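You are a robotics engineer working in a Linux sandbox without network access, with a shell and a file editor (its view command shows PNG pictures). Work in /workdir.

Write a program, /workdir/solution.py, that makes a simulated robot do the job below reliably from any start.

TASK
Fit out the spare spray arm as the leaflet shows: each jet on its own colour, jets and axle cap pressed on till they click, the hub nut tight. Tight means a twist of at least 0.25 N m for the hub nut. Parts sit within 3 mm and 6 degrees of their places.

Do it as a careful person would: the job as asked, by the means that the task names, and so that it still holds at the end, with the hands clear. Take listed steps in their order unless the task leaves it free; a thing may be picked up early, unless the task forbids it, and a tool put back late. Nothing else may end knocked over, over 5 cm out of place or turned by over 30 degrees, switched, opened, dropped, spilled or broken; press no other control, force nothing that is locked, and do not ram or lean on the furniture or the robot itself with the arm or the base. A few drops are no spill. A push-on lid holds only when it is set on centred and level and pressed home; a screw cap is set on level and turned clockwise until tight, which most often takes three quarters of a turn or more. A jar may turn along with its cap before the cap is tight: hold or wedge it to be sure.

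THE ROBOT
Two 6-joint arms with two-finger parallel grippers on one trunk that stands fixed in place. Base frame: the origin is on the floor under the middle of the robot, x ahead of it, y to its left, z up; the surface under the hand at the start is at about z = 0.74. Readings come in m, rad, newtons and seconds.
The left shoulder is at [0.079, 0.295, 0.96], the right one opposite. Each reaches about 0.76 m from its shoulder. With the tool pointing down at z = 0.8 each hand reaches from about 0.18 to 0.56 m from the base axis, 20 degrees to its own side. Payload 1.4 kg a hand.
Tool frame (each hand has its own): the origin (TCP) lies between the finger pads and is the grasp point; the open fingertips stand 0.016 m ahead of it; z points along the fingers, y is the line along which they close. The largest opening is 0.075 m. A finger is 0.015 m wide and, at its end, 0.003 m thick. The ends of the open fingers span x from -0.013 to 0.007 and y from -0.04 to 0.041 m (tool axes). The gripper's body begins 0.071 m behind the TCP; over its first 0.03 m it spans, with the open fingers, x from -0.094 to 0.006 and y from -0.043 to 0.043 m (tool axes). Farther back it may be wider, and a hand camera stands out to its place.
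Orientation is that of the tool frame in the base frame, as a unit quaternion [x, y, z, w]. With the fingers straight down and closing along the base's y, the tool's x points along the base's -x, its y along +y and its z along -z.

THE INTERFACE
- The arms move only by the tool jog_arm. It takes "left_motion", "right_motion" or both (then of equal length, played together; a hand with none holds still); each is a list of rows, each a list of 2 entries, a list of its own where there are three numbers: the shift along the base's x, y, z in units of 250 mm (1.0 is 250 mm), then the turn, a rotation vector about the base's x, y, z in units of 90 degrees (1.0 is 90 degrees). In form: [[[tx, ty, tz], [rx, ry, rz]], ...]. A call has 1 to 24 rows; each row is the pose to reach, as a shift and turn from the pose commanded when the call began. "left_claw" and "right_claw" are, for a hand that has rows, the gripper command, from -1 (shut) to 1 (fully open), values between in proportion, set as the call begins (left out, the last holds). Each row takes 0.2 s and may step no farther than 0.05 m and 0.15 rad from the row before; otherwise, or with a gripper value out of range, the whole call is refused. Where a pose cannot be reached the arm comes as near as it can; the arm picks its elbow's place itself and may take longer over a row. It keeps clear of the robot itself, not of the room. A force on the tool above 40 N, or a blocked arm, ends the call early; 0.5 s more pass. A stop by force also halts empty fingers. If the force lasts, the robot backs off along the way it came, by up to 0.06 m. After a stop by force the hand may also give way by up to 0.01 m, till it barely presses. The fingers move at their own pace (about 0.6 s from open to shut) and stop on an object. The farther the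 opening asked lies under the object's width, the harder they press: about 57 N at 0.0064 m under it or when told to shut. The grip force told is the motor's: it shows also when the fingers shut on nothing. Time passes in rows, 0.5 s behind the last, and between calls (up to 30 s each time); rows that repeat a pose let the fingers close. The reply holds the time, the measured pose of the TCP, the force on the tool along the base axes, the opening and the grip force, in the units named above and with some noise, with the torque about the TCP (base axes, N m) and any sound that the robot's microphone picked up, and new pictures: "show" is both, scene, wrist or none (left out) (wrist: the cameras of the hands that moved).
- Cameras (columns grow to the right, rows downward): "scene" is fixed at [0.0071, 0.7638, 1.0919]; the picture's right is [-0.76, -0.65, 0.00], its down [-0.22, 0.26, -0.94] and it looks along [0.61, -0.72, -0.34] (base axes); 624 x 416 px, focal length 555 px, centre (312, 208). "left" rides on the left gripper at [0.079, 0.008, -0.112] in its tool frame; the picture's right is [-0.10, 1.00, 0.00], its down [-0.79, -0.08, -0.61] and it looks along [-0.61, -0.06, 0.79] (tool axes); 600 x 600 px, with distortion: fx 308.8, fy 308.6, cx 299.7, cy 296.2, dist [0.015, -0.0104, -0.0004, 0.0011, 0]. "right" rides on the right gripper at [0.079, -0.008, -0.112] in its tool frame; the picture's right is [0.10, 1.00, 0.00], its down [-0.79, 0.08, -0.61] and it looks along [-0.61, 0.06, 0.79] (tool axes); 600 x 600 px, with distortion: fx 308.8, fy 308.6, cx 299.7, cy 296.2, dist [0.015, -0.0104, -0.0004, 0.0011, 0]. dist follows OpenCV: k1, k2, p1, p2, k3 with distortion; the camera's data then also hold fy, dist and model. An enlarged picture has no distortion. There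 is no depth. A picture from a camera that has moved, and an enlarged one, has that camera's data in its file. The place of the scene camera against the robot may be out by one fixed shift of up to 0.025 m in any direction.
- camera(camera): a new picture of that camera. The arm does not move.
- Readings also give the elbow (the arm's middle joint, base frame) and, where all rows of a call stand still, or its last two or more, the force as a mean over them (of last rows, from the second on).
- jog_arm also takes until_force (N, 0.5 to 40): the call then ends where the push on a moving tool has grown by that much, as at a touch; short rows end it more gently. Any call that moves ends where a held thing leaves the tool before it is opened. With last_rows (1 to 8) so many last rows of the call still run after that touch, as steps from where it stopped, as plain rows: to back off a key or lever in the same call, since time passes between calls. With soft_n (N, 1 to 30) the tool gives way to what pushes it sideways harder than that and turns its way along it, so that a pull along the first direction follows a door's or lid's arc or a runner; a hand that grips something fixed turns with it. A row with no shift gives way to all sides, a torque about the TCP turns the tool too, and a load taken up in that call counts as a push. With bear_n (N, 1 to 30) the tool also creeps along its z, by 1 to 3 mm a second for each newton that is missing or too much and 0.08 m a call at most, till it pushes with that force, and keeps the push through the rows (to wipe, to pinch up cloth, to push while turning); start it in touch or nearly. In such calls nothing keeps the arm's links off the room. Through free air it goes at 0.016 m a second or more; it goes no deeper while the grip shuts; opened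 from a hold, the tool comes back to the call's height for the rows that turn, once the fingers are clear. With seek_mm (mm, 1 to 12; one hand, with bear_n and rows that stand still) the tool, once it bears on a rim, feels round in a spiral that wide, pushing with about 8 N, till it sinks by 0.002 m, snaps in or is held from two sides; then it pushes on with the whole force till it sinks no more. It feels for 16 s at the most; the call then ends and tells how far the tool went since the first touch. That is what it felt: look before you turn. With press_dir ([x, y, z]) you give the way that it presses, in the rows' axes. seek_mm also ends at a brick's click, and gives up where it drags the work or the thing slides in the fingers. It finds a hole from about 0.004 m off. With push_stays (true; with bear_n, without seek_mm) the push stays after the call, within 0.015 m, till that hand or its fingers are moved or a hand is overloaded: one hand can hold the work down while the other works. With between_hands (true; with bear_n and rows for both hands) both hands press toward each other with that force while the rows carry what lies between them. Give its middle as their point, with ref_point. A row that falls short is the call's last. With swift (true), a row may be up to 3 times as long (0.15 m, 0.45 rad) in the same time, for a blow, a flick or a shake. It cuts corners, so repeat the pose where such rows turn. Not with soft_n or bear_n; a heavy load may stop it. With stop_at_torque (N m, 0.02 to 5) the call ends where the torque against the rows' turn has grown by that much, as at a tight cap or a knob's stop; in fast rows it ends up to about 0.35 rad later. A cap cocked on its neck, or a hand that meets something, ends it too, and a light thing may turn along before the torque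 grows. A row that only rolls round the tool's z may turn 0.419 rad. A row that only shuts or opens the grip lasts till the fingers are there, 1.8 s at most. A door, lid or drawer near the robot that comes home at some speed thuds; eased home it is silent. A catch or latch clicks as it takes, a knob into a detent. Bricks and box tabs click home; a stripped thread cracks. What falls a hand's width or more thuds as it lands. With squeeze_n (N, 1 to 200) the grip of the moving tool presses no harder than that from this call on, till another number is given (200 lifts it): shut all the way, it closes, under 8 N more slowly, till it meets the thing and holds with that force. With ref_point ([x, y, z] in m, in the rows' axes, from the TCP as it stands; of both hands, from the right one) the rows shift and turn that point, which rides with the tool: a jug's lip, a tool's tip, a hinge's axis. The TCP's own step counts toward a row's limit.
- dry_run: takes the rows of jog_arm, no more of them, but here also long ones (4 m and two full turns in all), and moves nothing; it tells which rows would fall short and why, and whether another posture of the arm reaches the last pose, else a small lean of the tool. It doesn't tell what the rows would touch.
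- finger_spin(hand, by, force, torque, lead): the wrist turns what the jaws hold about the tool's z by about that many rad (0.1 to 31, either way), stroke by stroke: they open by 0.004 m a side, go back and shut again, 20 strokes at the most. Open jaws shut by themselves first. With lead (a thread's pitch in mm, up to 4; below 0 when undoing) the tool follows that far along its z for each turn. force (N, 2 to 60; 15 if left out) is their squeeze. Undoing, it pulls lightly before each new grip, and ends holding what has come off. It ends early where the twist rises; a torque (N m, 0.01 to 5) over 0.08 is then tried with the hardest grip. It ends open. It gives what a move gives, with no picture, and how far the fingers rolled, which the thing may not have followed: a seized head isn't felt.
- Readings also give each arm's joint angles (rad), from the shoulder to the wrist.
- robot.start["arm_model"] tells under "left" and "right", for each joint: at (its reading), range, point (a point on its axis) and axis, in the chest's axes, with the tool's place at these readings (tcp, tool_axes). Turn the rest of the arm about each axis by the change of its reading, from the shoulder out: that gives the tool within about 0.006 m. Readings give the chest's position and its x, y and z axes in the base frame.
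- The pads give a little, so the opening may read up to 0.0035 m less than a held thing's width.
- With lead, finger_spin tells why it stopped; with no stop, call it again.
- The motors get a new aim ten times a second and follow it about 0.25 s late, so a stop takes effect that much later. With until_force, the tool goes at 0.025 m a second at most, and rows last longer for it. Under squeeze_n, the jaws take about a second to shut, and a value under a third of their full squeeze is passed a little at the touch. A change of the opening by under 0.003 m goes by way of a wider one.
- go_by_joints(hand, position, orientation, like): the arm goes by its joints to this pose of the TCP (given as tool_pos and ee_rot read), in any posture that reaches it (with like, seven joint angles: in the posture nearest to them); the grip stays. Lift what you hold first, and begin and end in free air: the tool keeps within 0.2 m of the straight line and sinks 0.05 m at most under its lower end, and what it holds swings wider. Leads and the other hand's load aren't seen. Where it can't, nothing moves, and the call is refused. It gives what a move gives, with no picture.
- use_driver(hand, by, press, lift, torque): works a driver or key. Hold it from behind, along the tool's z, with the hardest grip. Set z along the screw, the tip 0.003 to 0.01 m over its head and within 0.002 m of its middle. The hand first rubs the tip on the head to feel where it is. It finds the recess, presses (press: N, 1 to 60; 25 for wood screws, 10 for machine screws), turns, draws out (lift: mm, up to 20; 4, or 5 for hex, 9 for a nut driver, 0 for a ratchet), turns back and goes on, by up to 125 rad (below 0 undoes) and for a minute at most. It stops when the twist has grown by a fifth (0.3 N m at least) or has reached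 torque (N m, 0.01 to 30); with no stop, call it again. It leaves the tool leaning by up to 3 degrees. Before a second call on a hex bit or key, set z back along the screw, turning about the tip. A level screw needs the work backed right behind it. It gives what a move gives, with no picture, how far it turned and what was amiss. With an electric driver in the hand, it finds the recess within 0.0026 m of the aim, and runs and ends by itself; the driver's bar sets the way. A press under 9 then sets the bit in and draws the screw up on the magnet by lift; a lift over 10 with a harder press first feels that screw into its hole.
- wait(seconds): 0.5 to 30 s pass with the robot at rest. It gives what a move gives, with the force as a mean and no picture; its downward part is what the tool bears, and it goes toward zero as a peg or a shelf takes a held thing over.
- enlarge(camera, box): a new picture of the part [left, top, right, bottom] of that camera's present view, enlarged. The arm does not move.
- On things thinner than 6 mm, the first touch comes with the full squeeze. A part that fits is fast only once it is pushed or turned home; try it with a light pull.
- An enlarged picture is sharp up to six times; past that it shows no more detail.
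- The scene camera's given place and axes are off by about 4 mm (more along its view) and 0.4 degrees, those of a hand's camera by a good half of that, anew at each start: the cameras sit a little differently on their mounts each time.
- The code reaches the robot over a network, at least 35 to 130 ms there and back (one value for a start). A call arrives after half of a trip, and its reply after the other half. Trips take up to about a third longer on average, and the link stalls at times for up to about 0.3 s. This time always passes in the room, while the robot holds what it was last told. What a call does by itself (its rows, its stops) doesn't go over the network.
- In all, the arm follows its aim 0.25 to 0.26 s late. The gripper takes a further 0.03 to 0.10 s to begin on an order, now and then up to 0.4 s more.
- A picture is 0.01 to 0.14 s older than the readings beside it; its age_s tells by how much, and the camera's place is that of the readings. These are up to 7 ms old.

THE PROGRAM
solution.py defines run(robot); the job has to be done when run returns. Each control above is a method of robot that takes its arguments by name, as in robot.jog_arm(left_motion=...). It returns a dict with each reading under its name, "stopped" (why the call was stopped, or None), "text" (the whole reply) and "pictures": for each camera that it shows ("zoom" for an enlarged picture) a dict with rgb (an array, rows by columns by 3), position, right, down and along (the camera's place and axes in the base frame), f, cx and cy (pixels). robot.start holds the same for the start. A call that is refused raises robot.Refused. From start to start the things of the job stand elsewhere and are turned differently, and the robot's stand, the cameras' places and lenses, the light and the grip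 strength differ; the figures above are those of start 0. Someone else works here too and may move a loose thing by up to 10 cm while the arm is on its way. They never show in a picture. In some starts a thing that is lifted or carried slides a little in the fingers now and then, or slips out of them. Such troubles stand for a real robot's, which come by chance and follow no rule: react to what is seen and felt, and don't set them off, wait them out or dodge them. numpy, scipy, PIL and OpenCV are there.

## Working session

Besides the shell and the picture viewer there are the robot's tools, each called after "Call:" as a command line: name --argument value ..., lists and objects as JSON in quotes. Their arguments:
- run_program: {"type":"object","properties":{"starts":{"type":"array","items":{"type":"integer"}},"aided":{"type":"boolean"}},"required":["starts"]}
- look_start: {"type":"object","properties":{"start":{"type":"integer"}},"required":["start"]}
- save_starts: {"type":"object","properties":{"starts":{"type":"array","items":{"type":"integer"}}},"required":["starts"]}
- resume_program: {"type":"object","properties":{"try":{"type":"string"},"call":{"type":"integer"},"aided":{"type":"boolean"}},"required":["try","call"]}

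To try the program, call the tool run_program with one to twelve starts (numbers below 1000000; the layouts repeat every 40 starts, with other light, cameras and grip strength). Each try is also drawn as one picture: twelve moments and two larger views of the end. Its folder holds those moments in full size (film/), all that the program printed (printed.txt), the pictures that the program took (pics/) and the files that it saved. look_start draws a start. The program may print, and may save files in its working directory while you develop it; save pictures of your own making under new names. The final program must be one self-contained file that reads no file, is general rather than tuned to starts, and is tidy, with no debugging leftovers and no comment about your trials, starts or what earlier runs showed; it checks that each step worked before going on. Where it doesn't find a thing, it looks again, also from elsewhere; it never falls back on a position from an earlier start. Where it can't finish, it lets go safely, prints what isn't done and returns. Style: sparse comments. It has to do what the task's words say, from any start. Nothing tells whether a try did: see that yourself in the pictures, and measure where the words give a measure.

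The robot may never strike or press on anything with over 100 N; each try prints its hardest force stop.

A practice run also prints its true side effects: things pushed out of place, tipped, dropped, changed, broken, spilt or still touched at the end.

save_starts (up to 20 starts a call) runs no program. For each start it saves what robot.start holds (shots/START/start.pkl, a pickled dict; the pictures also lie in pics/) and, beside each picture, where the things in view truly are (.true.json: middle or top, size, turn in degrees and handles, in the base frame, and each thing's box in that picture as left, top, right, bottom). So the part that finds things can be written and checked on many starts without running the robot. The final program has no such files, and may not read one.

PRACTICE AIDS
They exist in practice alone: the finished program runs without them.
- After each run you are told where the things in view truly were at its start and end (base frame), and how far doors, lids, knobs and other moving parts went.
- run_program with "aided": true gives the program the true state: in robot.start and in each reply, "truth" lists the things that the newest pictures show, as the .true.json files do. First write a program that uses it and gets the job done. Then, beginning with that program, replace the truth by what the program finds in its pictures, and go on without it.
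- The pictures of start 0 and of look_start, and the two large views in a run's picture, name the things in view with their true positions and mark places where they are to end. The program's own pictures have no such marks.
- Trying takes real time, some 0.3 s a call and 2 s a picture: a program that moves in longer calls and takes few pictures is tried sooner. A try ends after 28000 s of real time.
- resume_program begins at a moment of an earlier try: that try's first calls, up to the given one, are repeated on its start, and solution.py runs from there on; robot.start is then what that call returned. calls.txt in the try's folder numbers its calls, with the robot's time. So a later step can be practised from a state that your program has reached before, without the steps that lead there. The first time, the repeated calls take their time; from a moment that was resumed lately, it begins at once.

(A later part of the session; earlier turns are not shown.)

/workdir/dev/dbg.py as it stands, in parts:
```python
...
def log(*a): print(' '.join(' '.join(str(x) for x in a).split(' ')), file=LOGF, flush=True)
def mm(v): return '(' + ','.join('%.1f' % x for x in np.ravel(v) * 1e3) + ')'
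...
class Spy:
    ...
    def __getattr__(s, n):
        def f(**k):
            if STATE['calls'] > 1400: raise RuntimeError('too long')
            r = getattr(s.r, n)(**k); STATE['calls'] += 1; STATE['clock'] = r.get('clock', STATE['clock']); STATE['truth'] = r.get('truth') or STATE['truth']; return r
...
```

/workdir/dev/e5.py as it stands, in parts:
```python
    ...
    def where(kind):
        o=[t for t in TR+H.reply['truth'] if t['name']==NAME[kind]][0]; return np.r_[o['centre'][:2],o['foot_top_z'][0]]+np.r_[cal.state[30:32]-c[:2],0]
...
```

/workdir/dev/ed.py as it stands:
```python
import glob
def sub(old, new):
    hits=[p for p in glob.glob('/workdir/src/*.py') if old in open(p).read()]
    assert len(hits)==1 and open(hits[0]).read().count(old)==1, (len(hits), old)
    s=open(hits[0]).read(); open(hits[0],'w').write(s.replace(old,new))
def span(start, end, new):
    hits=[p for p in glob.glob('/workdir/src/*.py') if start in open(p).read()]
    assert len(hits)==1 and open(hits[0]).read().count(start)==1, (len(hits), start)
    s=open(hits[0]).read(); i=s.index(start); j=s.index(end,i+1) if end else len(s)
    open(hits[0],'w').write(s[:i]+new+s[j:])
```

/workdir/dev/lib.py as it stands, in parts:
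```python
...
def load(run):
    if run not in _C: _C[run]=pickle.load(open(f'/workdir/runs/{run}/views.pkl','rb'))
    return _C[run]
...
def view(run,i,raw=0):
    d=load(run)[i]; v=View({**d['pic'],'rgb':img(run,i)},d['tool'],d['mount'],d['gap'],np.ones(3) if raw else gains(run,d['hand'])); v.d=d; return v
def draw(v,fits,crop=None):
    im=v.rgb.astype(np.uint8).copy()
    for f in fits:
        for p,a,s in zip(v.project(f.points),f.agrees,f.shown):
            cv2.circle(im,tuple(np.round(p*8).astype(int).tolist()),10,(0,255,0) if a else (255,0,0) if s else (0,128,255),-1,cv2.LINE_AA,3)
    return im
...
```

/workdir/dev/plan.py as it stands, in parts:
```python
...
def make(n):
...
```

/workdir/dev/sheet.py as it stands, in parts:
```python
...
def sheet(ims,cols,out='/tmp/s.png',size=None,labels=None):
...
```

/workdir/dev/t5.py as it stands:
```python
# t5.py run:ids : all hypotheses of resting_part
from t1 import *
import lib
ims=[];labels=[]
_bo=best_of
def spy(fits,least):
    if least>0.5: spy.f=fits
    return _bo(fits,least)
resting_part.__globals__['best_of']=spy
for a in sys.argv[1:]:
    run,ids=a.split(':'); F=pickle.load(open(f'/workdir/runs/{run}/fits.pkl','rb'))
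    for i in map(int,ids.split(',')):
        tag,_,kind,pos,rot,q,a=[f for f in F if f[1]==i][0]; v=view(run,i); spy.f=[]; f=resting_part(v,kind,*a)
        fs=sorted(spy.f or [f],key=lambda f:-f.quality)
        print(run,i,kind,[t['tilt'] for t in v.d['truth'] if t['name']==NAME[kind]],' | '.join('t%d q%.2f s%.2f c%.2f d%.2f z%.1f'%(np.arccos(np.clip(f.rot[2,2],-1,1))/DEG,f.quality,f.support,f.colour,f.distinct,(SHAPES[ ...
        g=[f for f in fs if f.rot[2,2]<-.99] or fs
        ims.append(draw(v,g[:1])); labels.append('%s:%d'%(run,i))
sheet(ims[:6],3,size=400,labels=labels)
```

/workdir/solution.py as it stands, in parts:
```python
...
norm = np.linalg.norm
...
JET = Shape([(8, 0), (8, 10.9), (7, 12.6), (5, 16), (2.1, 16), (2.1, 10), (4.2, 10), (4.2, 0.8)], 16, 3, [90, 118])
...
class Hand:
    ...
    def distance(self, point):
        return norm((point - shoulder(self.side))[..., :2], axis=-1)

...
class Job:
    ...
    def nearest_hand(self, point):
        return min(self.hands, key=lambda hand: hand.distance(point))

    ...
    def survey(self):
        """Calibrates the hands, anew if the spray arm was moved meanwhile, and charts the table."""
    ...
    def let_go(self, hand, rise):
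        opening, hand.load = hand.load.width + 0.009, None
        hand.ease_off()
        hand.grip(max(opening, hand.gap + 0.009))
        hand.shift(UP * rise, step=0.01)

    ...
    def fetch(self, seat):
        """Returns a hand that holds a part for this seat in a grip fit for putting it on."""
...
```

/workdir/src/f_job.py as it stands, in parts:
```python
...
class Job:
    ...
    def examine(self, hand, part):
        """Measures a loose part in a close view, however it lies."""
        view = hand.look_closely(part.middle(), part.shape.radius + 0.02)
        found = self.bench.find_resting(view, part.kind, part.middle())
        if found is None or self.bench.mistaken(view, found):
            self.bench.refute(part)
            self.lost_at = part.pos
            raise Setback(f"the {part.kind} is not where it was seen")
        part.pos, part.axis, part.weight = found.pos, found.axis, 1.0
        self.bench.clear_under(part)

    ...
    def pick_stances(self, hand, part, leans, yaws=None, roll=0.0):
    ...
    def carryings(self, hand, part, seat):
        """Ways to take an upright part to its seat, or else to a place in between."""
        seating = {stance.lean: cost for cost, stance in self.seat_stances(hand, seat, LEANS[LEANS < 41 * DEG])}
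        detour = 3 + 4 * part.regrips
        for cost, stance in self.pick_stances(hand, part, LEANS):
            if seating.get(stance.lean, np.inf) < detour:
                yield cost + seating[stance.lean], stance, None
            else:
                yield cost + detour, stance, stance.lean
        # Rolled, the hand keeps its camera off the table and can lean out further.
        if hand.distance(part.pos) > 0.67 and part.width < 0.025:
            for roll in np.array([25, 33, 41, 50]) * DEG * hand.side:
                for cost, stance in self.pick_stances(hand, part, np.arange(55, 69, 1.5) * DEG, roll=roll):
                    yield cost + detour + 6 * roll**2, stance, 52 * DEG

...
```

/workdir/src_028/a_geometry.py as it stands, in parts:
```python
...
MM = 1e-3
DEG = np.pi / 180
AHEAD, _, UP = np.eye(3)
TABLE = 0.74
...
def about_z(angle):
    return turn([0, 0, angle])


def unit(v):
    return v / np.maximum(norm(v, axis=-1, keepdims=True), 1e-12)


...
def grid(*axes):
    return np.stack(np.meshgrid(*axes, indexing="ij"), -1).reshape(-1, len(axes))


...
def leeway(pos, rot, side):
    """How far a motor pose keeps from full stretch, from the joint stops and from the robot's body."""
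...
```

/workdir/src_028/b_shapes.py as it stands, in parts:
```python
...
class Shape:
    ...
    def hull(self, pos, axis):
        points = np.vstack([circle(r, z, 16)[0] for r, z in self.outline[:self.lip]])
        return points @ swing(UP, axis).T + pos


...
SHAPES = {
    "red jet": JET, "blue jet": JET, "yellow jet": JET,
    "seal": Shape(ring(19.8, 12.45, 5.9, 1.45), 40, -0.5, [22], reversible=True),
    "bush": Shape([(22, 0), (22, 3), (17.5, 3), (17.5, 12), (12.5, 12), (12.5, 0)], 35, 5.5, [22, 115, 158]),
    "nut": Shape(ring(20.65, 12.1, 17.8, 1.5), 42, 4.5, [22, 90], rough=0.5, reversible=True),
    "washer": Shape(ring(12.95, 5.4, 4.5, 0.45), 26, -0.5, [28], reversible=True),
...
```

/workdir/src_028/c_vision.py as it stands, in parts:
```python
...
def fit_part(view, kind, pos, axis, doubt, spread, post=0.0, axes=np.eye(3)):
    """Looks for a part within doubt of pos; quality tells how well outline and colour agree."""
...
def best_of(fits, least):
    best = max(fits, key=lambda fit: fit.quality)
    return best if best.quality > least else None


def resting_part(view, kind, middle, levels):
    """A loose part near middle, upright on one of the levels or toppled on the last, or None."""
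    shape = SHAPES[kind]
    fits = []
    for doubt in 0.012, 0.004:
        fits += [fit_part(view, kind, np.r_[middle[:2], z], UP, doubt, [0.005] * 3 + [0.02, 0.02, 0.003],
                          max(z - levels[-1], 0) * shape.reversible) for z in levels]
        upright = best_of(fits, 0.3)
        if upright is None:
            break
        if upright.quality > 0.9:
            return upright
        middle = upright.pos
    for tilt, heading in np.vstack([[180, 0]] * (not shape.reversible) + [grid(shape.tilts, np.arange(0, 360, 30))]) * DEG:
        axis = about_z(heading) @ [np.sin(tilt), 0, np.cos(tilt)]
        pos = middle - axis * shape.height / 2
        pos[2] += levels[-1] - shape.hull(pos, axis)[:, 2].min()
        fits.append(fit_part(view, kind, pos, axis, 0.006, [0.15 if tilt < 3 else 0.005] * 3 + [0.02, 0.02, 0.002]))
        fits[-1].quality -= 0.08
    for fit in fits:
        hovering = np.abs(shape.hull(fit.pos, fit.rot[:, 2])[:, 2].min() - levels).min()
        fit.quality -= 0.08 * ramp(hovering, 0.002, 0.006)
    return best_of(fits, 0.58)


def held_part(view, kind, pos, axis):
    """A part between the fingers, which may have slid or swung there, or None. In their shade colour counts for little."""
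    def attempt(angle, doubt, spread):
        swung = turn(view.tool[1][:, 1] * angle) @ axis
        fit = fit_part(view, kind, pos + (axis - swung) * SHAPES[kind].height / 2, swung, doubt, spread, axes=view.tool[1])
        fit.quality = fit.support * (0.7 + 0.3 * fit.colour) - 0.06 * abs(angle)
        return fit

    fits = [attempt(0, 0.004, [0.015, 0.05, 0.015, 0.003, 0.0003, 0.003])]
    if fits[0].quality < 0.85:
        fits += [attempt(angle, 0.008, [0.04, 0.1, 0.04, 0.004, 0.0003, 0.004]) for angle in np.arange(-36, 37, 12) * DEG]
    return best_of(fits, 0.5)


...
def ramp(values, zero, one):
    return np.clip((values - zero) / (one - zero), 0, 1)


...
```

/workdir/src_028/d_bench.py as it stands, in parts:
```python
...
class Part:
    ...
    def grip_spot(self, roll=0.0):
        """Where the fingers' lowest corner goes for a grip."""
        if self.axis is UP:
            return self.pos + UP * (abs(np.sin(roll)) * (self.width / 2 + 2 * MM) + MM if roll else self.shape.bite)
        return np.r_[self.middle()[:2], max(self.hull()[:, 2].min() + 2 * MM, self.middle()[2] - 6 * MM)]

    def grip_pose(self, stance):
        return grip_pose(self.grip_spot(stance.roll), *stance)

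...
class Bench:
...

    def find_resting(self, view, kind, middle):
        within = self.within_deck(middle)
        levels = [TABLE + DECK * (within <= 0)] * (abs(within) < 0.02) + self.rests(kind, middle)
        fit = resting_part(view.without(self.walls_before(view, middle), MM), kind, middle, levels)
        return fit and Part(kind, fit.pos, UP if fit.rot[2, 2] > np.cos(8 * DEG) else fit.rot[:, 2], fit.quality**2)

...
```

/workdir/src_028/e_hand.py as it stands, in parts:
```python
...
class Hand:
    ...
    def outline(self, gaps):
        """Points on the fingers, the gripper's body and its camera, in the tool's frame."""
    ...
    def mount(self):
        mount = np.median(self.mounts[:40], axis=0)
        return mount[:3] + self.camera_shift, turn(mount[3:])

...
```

View /tmp/s.png

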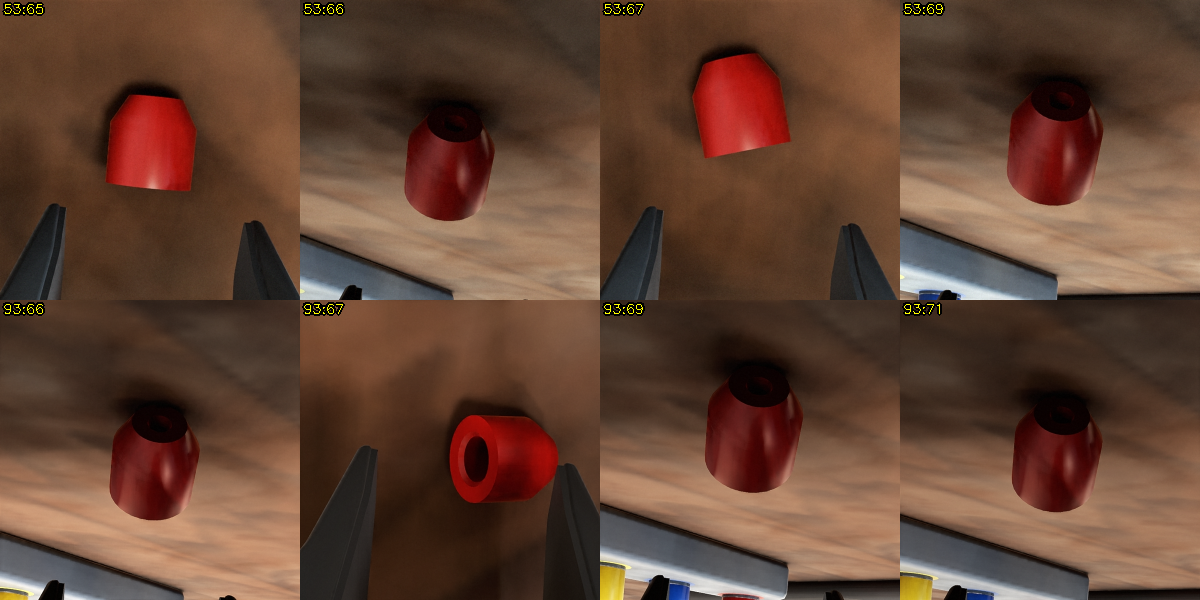

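```bash
cd /workdir/dev; export OMP_NUM_THREADS=1; cat > t6.py <<'EOF'
from t1 import *
ims=[];labels=[]
for run,i,ax in ('029_start53',66,(-.56,-.67,-.49)),('029_start53',69,(-.56,-.67,-.49)),('029_start93',66,(-.6,-.64,-.49)),('029_start93',71,(-.6,-.64,-.49)):
    F=pickle.load(open(f'/workdir/runs/{run}/fits.pkl','rb'))
    tag,_,kind,pos,rot,q,a=[f for f in F if f[1]==i][0]; v=view(run,i); axis=unit(np.array(ax)); sh=SHAPES[kind]
    pos=a[0]-axis*sh.height/2; pos[2]+=a[1][-1]-sh.hull(pos,axis)[:,2].min()
    for h in (0,10,-10,15):
        f=fit_part(v,kind,pos,about_z(h*DEG)@axis,.006,[.15]*3+[.02,.02,.002])
        print(run,i,h,'q%.2f s%.2f c%.2f d%.2f z%.1f'%(f.quality,f.support,f.colour,f.distinct,(sh.hull(f.pos,f.rot[:,2])[:,2].min()-a[1][-1])*1e3),f.rot[:,2],mm(f.pos))
        if h==0: ims.append(draw(v,[f])); labels.append('%s:%d'%(run,i))
sheet(ims,4,size=300,labels=labels)
EOF
python3 t6.py; cp /tmp/s.png /tmp/s6.png; python3 t5.py 029_start53:66,69 029_start93:66,71; grep -n "def likeness" -A28 ../src/c_vision.py
```

```text
029_start53 66 0 q0.97 s0.95 c1.00 d1.00 z1.6 [-0.55 -0.66 -0.51] [357.1  62.6 754.1]
029_start53 66 10 q0.78 s0.69 c1.00 d1.00 z0.5 [-0.47 -0.71 -0.52] [359.7  66.7 753. ]
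029_start53 66 -10 q0.97 s0.95 c1.00 d1.00 z1.6 [-0.55 -0.66 -0.51] [357.1  62.6 754.1]
029_start53 66 15 q0.61 s0.61 c1.00 d0.84 z-0.6 [-0.38 -0.77 -0.52] [362.   70.6 751.9]
029_start53 69 0 q0.99 s0.98 c1.00 d1.00 z1.3 [-0.55 -0.66 -0.51] [357.4  62.4 753.8]
029_start53 69 10 q0.57 s0.60 c1.00 d0.79 z-0.5 [-0.41 -0.78 -0.48] [361.7  69.2 751.7]
029_start53 69 -10 q0.50 s0.67 c1.00 d0.65 z-1.4 [-0.68 -0.56 -0.48] [365.2  71.2 750.8]
029_start53 69 15 q0.56 s0.60 c1.00 d0.78 z-0.6 [-0.42 -0.78 -0.47] [361.8  69.4 751.5]
029_start93 66 0 q0.97 s0.95 c1.00 d1.00 z1.6 [-0.59 -0.62 -0.51] [349.   55.8 754.1]
029_start93 66 10 q0.54 s0.46 c1.00 d0.88 z-0.0 [-0.46 -0.75 -0.48] [353.8  62.4 752.1]
029_start93 66 -10 q0.97 s0.95 c1.00 d1.00 z1.6 [-0.59 -0.62 -0.51] [349.   55.8 754.1]
029_start93 66 15 q0.53 s0.45 c1.00 d0.86 z-0.2 [-0.45 -0.75 -0.49] [354.1  62.9 752. ]
029_start93 71 0 q0.94 s0.92 c1.00 d1.00 z1.6 [-0.59 -0.62 -0.51] [349.2  55.9 754.1]
029_start93 71 10 q0.56 s0.41 c1.00 d0.96 z0.1 [-0.46 -0.76 -0.47] [353.9  62.3 752.2]
029_start93 71 -10 q0.94 s0.92 c1.00 d1.00 z1.6 [-0.59 -0.62 -0.51] [349.2  55.9 754.1]
029_start93 71 15 q0.55 s0.42 c1.00 d0.93 z0.0 [-0.45 -0.75 -0.48] [354.1  62.5 752.2]
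029_start53 66 red jet [120, 0] t0 q0.73 s0.62 c1.00 d1.00 z2.2 | t85 q0.72 s0.83 c1.00 d0.91 z-0.6 | t0 q0.71 s0.60 c1.00 d1.00 z2.3 | t120 q0.63 s0.69 c1.00 d0.90 z-0.5
029_start53 69 red jet [120, 0] t0 q0.71 s0.60 c1.00 d1.00 z2.3 | t0 q0.70 s0.59 c1.00 d0.99 z2.2 | t84 q0.68 s0.77 c1.00 d0.91 z-1.1 | t89 q0.67 s0.64 c1.00 d1.00 z1.3
029_start93 66 red jet [120, 0] t0 q0.61 s0.47 c1.00 d1.00 z3.1 | t0 q0.61 s0.47 c1.00 d1.00 z3.1 | t84 q0.61 s0.65 c1.00 d0.91 z-0.4 | t87 q0.57 s0.50 c1.00 d1.00 z1.9
029_start93 71 red jet [120, 0] t0 q0.61 s0.46 c1.00 d1.00 z2.3 | t0 q0.60 s0.44 c1.00 d1.00 z2.2 | t92 q0.53 s0.49 c1.00 d0.95 z-0.5 | t87 q0.51 s0.55 c1.00 d0.86 z-0.8
337:def likeness(rgb, kind):
338-    """How well colours suit a kind of thing, from 0 to 1."""
339-    black = kind in ("seal", "cap")  # these take on the hue of what they mirror
340-    logs = np.log(rgb + (40 if black else 8))
341-    red, yellow, light = logs[..., 0] - logs[..., 1], logs[..., 1] - logs[..., 2], logs.max(-1)
342-    glare = ramp(light, 5.42, 5.54)
343-    if kind == "red jet":
344-        return ramp(red - yellow, 0.28, 0.5) * ramp(red, 0.5, 0.7)
345-    if kind == "blue jet":
346-        return ramp(-yellow - red, 0.35, 0.7) * ramp(-yellow, 0.1, 0.3)
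347-    if kind == "yellow jet":
348-        return ramp(yellow - red, 0.35, 0.55) * ramp(yellow - 2.2 * red, 0, 0.2) * ramp(red, -0.2, -0.1)
349-    if kind == "washer":
350-        return ramp(yellow, 0.5, 0.65) * ramp(red - 0.3 * yellow + 0.15 * glare, -0.02, 0.1) * ramp(light, 4.3, 4.8)
351-    if kind == "disc":
352-        return ramp(-red, 0.2, 0.45) * ramp(yellow, 0, 0.2)
353-    if kind == "bush":
354-        return ramp(red, 0.24, 0.14) * ramp(yellow + 0.06 * glare, -0.03, 0.04) * ramp(yellow, 0.45, 0.3) * ramp(light, 4.4, 4.95)
355-    if kind == "wood":
356-        return ramp(red, 0.2, 0.3) * ramp(red - yellow, 0.45, 0.3) * ramp(red - yellow, -0.15, -0.05)
357-    grey = ramp(np.abs(red), 0.26, 0.14) * ramp(np.abs(yellow), 0.32, 0.2)
358-    if kind == "nut":
359-        return grey * ramp(light, 5.5, 5.2)
360-    if black:
361-        return grey * ramp(light, 5.05, 4.6)
362-    return grey
363-
364-
365-def body_colours(view, pos, rot):
```

View /tmp/s6.png

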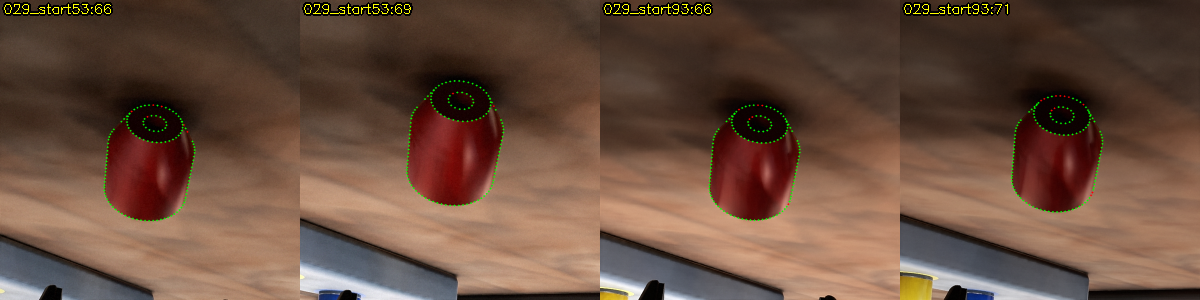

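```bash
cd /workdir/dev; export OMP_NUM_THREADS=1; python3 - <<'EOF'
from ed import *
span("def resting_part(", "def held_part(", '''def resting_part(view, kind, middle, levels, axis=UP):
    """A loose part near middle, upright on one of the levels or toppled on the last, or None; axis is tried first."""
    def toppled(axis):
        pos = middle - axis * shape.height / 2
        pos[2] += levels[-1] - shape.hull(pos, axis)[:, 2].min()
        fit = fit_part(view, kind, pos, axis, 0.006, [0.15 if axis[2] > -0.99 else 0.005] * 3 + [0.02, 0.02, 0.002])
        fit.quality -= 0.08
        return fit

    shape, fits = SHAPES[kind], []
    as_known = [] if axis is UP else [toppled(axis)]
    if as_known and as_known[0].quality > 0.82:
        return as_known[0]
    for doubt in 0.012, 0.004:
        fits += [fit_part(view, kind, np.r_[middle[:2], z], UP, doubt, [0.005] * 3 + [0.02, 0.02, 0.003],
                          max(z - levels[-1], 0) * shape.reversible) for z in levels]
        upright = best_of(fits, 0.3)
        if upright is None:
            break
        if upright.quality > 0.9:
            return upright
        middle = upright.pos
    fits += as_known + [toppled(about_z(heading) @ [np.sin(tilt), 0, np.cos(tilt)])
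                        for tilt, heading in grid(shape.tilts, np.arange(0, 360, 30)) * DEG]
    if not shape.reversible:
        fits.append(toppled(-UP))
    for fit in fits:
        hovering = np.abs(shape.hull(fit.pos, fit.rot[:, 2])[:, 2].min() - levels).min()
        fit.quality -= 0.08 * ramp(hovering, 0.002, 0.006)
    return best_of(fits, 0.58)


''')
sub("def find_resting(self, view, kind, middle):","def find_resting(self, view, kind, middle, axis=UP):")
sub("MM), kind, middle, levels)","MM), kind, middle, levels, axis)")
sub("found = self.bench.find_resting(view, part.kind, part.middle())","found = self.bench.find_resting(view, part.kind, part.middle(), part.axis)")
EOF
cat > /tmp/far.py <<'EOF'
import sys; sys.path.insert(0,'/workdir/dev')
from plan import *
R,j=make(25); h=j.hands[0]
print(h.mount())
cam=h.outline([.02])[-64:]
def reach(lean,roll,z,slide=0):
    best=(0,0)
    for yaw in np.arange(-40,21,3)*DEG:
        lo,hi=.6,.8
        for _ in range(12):
            m=(lo+hi)/2; p=grip_pose(np.array([.06+m,.3,TABLE+z]),yaw,lean,slide,roll)
            if leeway(*p,1)[0]>.0005 and leeway(*p,1)[1]>0: lo=m
            else: hi=m
        best=max(best,(lo,yaw/DEG))
    return best
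for roll in 0,10,15,20,25,33,41,50:
  out=[]
  for z in 3,5,6.5,8,10,13:
    ok=None
    for lean in np.arange(50,80,.5):
        p=grip_pose(np.array([0,0,z*MM]),0,lean*DEG,0,roll*DEG)
        pts=h.outline([.022])
        if (cam@p[1].T+p[0])[:,2].min()>0.0005 and (pts@p[1].T+p[0])[:,2].min()>-0.0005: ok=lean
    out.append('z%g l%s r%.0f t%.0f'%(z,ok,reach(ok*DEG,roll*DEG,z*MM)[0]*1e3,np.arcsin(np.sin(roll*DEG)*np.sin(ok*DEG))/DEG) if ok else '-')
  print(roll,' | '.join(out))
EOF
python3 /tmp/far.py
```

```text
(array([ 0.08,  0.01, -0.11]), array([[-0.1 , -0.79, -0.61],
       [ 1.  , -0.08, -0.06],
       [ 0.  , -0.61,  0.79]]))
0 z3 l55.5 r717 t0 | z5 l56.0 r719 t0 | z6.5 l56.5 r721 t0 | z8 l57.0 r722 t0 | z10 l57.5 r724 t0 | z13 l58.5 r727 t0
10 z3 l55.5 r718 t8 | z5 l56.5 r721 t8 | z6.5 l57.0 r723 t8 | z8 l57.5 r724 t8 | z10 l58.0 r726 t8 | z13 l59.0 r729 t9
15 z3 l56.0 r720 t12 | z5 l57.0 r723 t13 | z6.5 l57.5 r725 t13 | z8 l58.0 r727 t13 | z10 l58.5 r728 t13 | z13 l59.5 r731 t13
20 - | z5 l57.5 r726 t17 | z6.5 l58.0 r727 t17 | z8 l58.5 r729 t17 | z10 l59.0 r731 t17 | z13 l60.0 r733 t17
25 - | z5 l58.5 r730 t21 | z6.5 l59.0 r731 t21 | z8 l59.5 r733 t21 | z10 l60.0 r734 t21 | z13 l61.0 r737 t22
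33 - | - | z6.5 l61.0 r739 t28 | z8 l61.5 r740 t29 | z10 l62.0 r742 t29 | z13 l63.0 r744 t29
41 - | - | z6.5 l52.0 r717 t31 | z8 l64.0 r748 t36 | z10 l64.5 r750 t36 | z13 l65.5 r752 t37
50 - | - | - | z8 l55.0 r730 t39 | z10 l64.5 r753 t44 | z13 l66.5 r757 t45
```

```bash
cd /workdir/dev; export OMP_NUM_THREADS=1; python3 - <<'EOF'
from ed import *
sub("""            for roll in np.array([25, 33, 41, 50]) * DEG * hand.side:
                for cost, stance in self.pick_stances(hand, part, np.arange(55, 69, 1.5) * DEG, roll=roll):
                    yield cost + detour + 6 * roll**2, stance, 52 * DEG""",
"""            for roll in np.array([13, 19, 25, 32, 40]) * DEG * hand.side:
                for cost, stance in self.pick_stances(hand, part, np.arange(52, 65) * DEG, roll=roll):
                    yield cost + detour + 50 * roll**4, stance, 52 * DEG""")
sub("abs(np.sin(roll)) * (self.width / 2 + 2 * MM) + MM if roll else self.shape.bite",
    "max(abs(np.sin(roll)) * (self.width / 2 + 2 * MM), self.shape.bite + MM) + MM if roll else self.shape.bite")
EOF
sed -n 60,90p plan.py; python3 plan.py "[25,39,9,22,1]" | cut -c1-200
```

```text
        if r[1]-r[2]<1.2 or r[0]>.4 or V: s.R.log.append('strokes l%d %d..%d'%tuple(np.array(r)/DEG))
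        return r
    def free_hands(s):
        s.R.log.append('SETBACK %s %s'%(s.R.where,sys.exc_info()[1])); raise RuntimeError
def make(n):
    R=Fake(n); j=R.job=J(R); j.R=R; R.room=None; T=things(n%40); rng=np.random.default_rng(n); B=j.bench
    a=[t for t in T if t['name']=='spare spray arm'][0]; j.calibration.state[30:]=*a['centre'][:2],(a['yaw']+90)*DEG
    j.calibration.state[:30]+=np.r_[ERROR_SPREAD,ERROR_SPREAD]*rng.standard_normal(30).clip(-1.6,1.6)*.8
    hub,rot=j.calibration.arm_pose()
    for sd in 1,-1:
        t=[t for t in T if 'tray' in t['name'] and (t['centre'][1]-hub[1])*sd>0]
        B.trays.append((np.r_[t[0]['centre'][:2],TABLE],about_z((t[0]['yaw']+90)*DEG)) if t else (hub+[-.0255,.335*sd,0],np.eye(3)))
    for t in T:
        if t['name'] in K:
            k=K[t['name']]; ax=UP if t['tilt']<8 else about_z(rng.uniform(0,6.3))@[np.sin(t['tilt']*DEG),0,np.cos(t['tilt']*DEG)]
            p=Part(k,np.array(t['centre'])-ax*SHAPES[k].height/2,ax); p.pos[2]+=t['foot_top_z'][0]-p.hull()[:,2].min(); B.parts.append(p)
        elif 'corners' in t: paint(B.clutter,np.array(t['corners']),.04)
        elif 'tray' not in t['name'] and t is not a and 'size' in t and t['size'][0]<.5:
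            paint(B.clutter,grid([-.5,.5],[-.5,.5],[0])*t['size']@about_z(t.get('yaw',0)*DEG).T+t['centre'],t['foot_top_z'][1]-TABLE)
    for p in B.parts: B.clutter[cells(p.pos+grid(*[np.arange(-.03,.03,.001)]*2,[0]))]=0
    B.clutter[MAP_X>hub[0]+.29]=.3; B.bare=(B.heights()==0)&(MAP_X>.2)[:,None]
    return R,j
def one(n):
    R,j=make(n); t=time.process_time()
    try:
        for h in j.hands: j.park(h)
        for seat in j.bench.seats:
            if any(p.kind==seat.kind for p in j.bench.parts): j.fill(seat)
            else: seat.filled=True
        j.use(None)
    except RuntimeError: pass
25 t432 cpu31
   setdown blue jet [415.  -3.] l53 ax[0. 0. 1.]
   setdown red jet [415.  -3.] l45 ax[0. 0. 1.]
39 t463 cpu31
   pick blue jet l r0.343 (y-13 l20 s2.5 r0) room4.0 slack234.1 gap95 rise2.7
   HIT l pick blue jet 3.0 (array([ 6.4, 14. , 15.9]), array([404.2, 285.9, 752. ]))
   setdown yellow jet [ 420. -177.] l45 ax[0. 0. 1.]
   setdown red jet [400. -67.] l48 ax[0. 0. 1.]
   setdown seal [400. -67.] l5 ax[0. 0. 1.]
   pick seal r r0.412 (y24 l14 s0.0 r0) room4.0 slack133.5 gap115 rise1.7
   setdown bush [400. -67.] l5 ax[0. 0. 1.]
   strokes l29 69..-40
9 t390 cpu34
   pick blue jet r r0.702 (y-20 l55 s1.5 r-13) room0.0 slack11.0 gap397 rise2.4
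   setdown blue jet [ 404.7 -141.1] l52 ax[0. 0. 1.]
   setdown red jet [ 405. -141.] l51 ax[0. 0. 1.]
22 t461 cpu36
   pick blue jet l r0.395 (y-90 l29 s5.0 r0) room3.0 slack137.7 gap222 rise8.8
   HIT l pick blue jet 5.5 (array([  6.4, -14.5,  13. ]), array([436.5, 245.3, 749.5]))
   pick yellow jet r r0.701 (y-20 l55 s1.5 r-13) room0.0 slack10.5 gap389 rise2.4
   setdown yellow jet [ 414.7 -163.1] l52 ax[0. 0. 1.]
   pick red jet l r0.599 (y0 l35 s-7.5 r0) room4.8 slack38.6 gap306 rise7.4
   HIT l pick red jet 4.0 (array([ -0.6, -14. ,  15.9]), array([633.3, 122. , 751. ]))
   setdown red jet [415. -13.] l35 ax[0. 0. 1.]
   setdown seal [415. -13.] l5 ax[0. 0. 1.]
   pick seal r r0.457 (y28 l5 s0.0 r0) room4.0 slack51.1 gap147 rise0.7
   setdown cap [ 415. -163.] l48 ax[0. 0. 1.]
1 t365 cpu33
   setdown blue jet [ 405. -142.] l53 ax[0. 0. 1.]
   strokes l25 74..-35
```

```bash
cd /workdir/dev; python3 - <<'EOF'
from ed import *
sub("yield cost + detour + 50 * roll**4, stance, 52 * DEG","yield cost + detour + 0.8 + 50 * roll**4, stance, 52 * DEG")
EOF
cat > far.py <<'EOF'

# ---- experiment: the farthest jet, then forced rolled picks
class GiveUp(Exception): pass
FORCE = [None]
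_ca = Job.carryings
def carryings(self, hand, part, seat):
    if FORCE[0] is None: yield from _ca(self, hand, part, seat); return
    roll, lean = FORCE[0]
    for cost, stance in self.pick_stances(hand, part, [lean * DEG], roll=roll * DEG * hand.side): yield cost, stance, 52 * DEG
Job.carryings = carryings
_sd = Job.set_down
def set_down(self, *a):
    p = _sd(self, *a); STATE['put'] = p; raise GiveUp()
Job.set_down = set_down
def work(self):
    self.survey(); B = self.bench
    jets = [p for p in B.parts if p.shape is JET and p.weight > .4]
    far = max(jets, key=lambda p: self.nearest_hand(p.pos).distance(p.pos)); seat = [s for s in B.seats if s.kind == far.kind][-1]
    _cd = self.candidates; where = [far.pos.copy()]
    self.candidates = lambda seat, least: [p for p in _cd(seat, least) if norm(p.pos - where[0]) < .08]
    for force in None, (13, 55), (19, 56), (25, 57), (13, 55), (19, 56), (25, 57), (32, 59), (32, 59), (40, 62):
        FORCE[0] = force
        for k in range(2):
            try: self.fetch(seat)
            except GiveUp: log('RESULT ok', force, k); where[0] = STATE['put'].pos.copy(); break
            except Setback as e:
                log('RESULT FAIL', force, k, e)
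                for h in self.hands:
                    if h.load: self.let_go(h, .03)
                if self.sweeps: return
        else: return
Job.work = work
EOF
cd ..; cat src/*.py dev/dbg.py dev/far.py | sed 's/> 1400: raise/> 330: raise/' > solution.py
```

```text
(no output)
```

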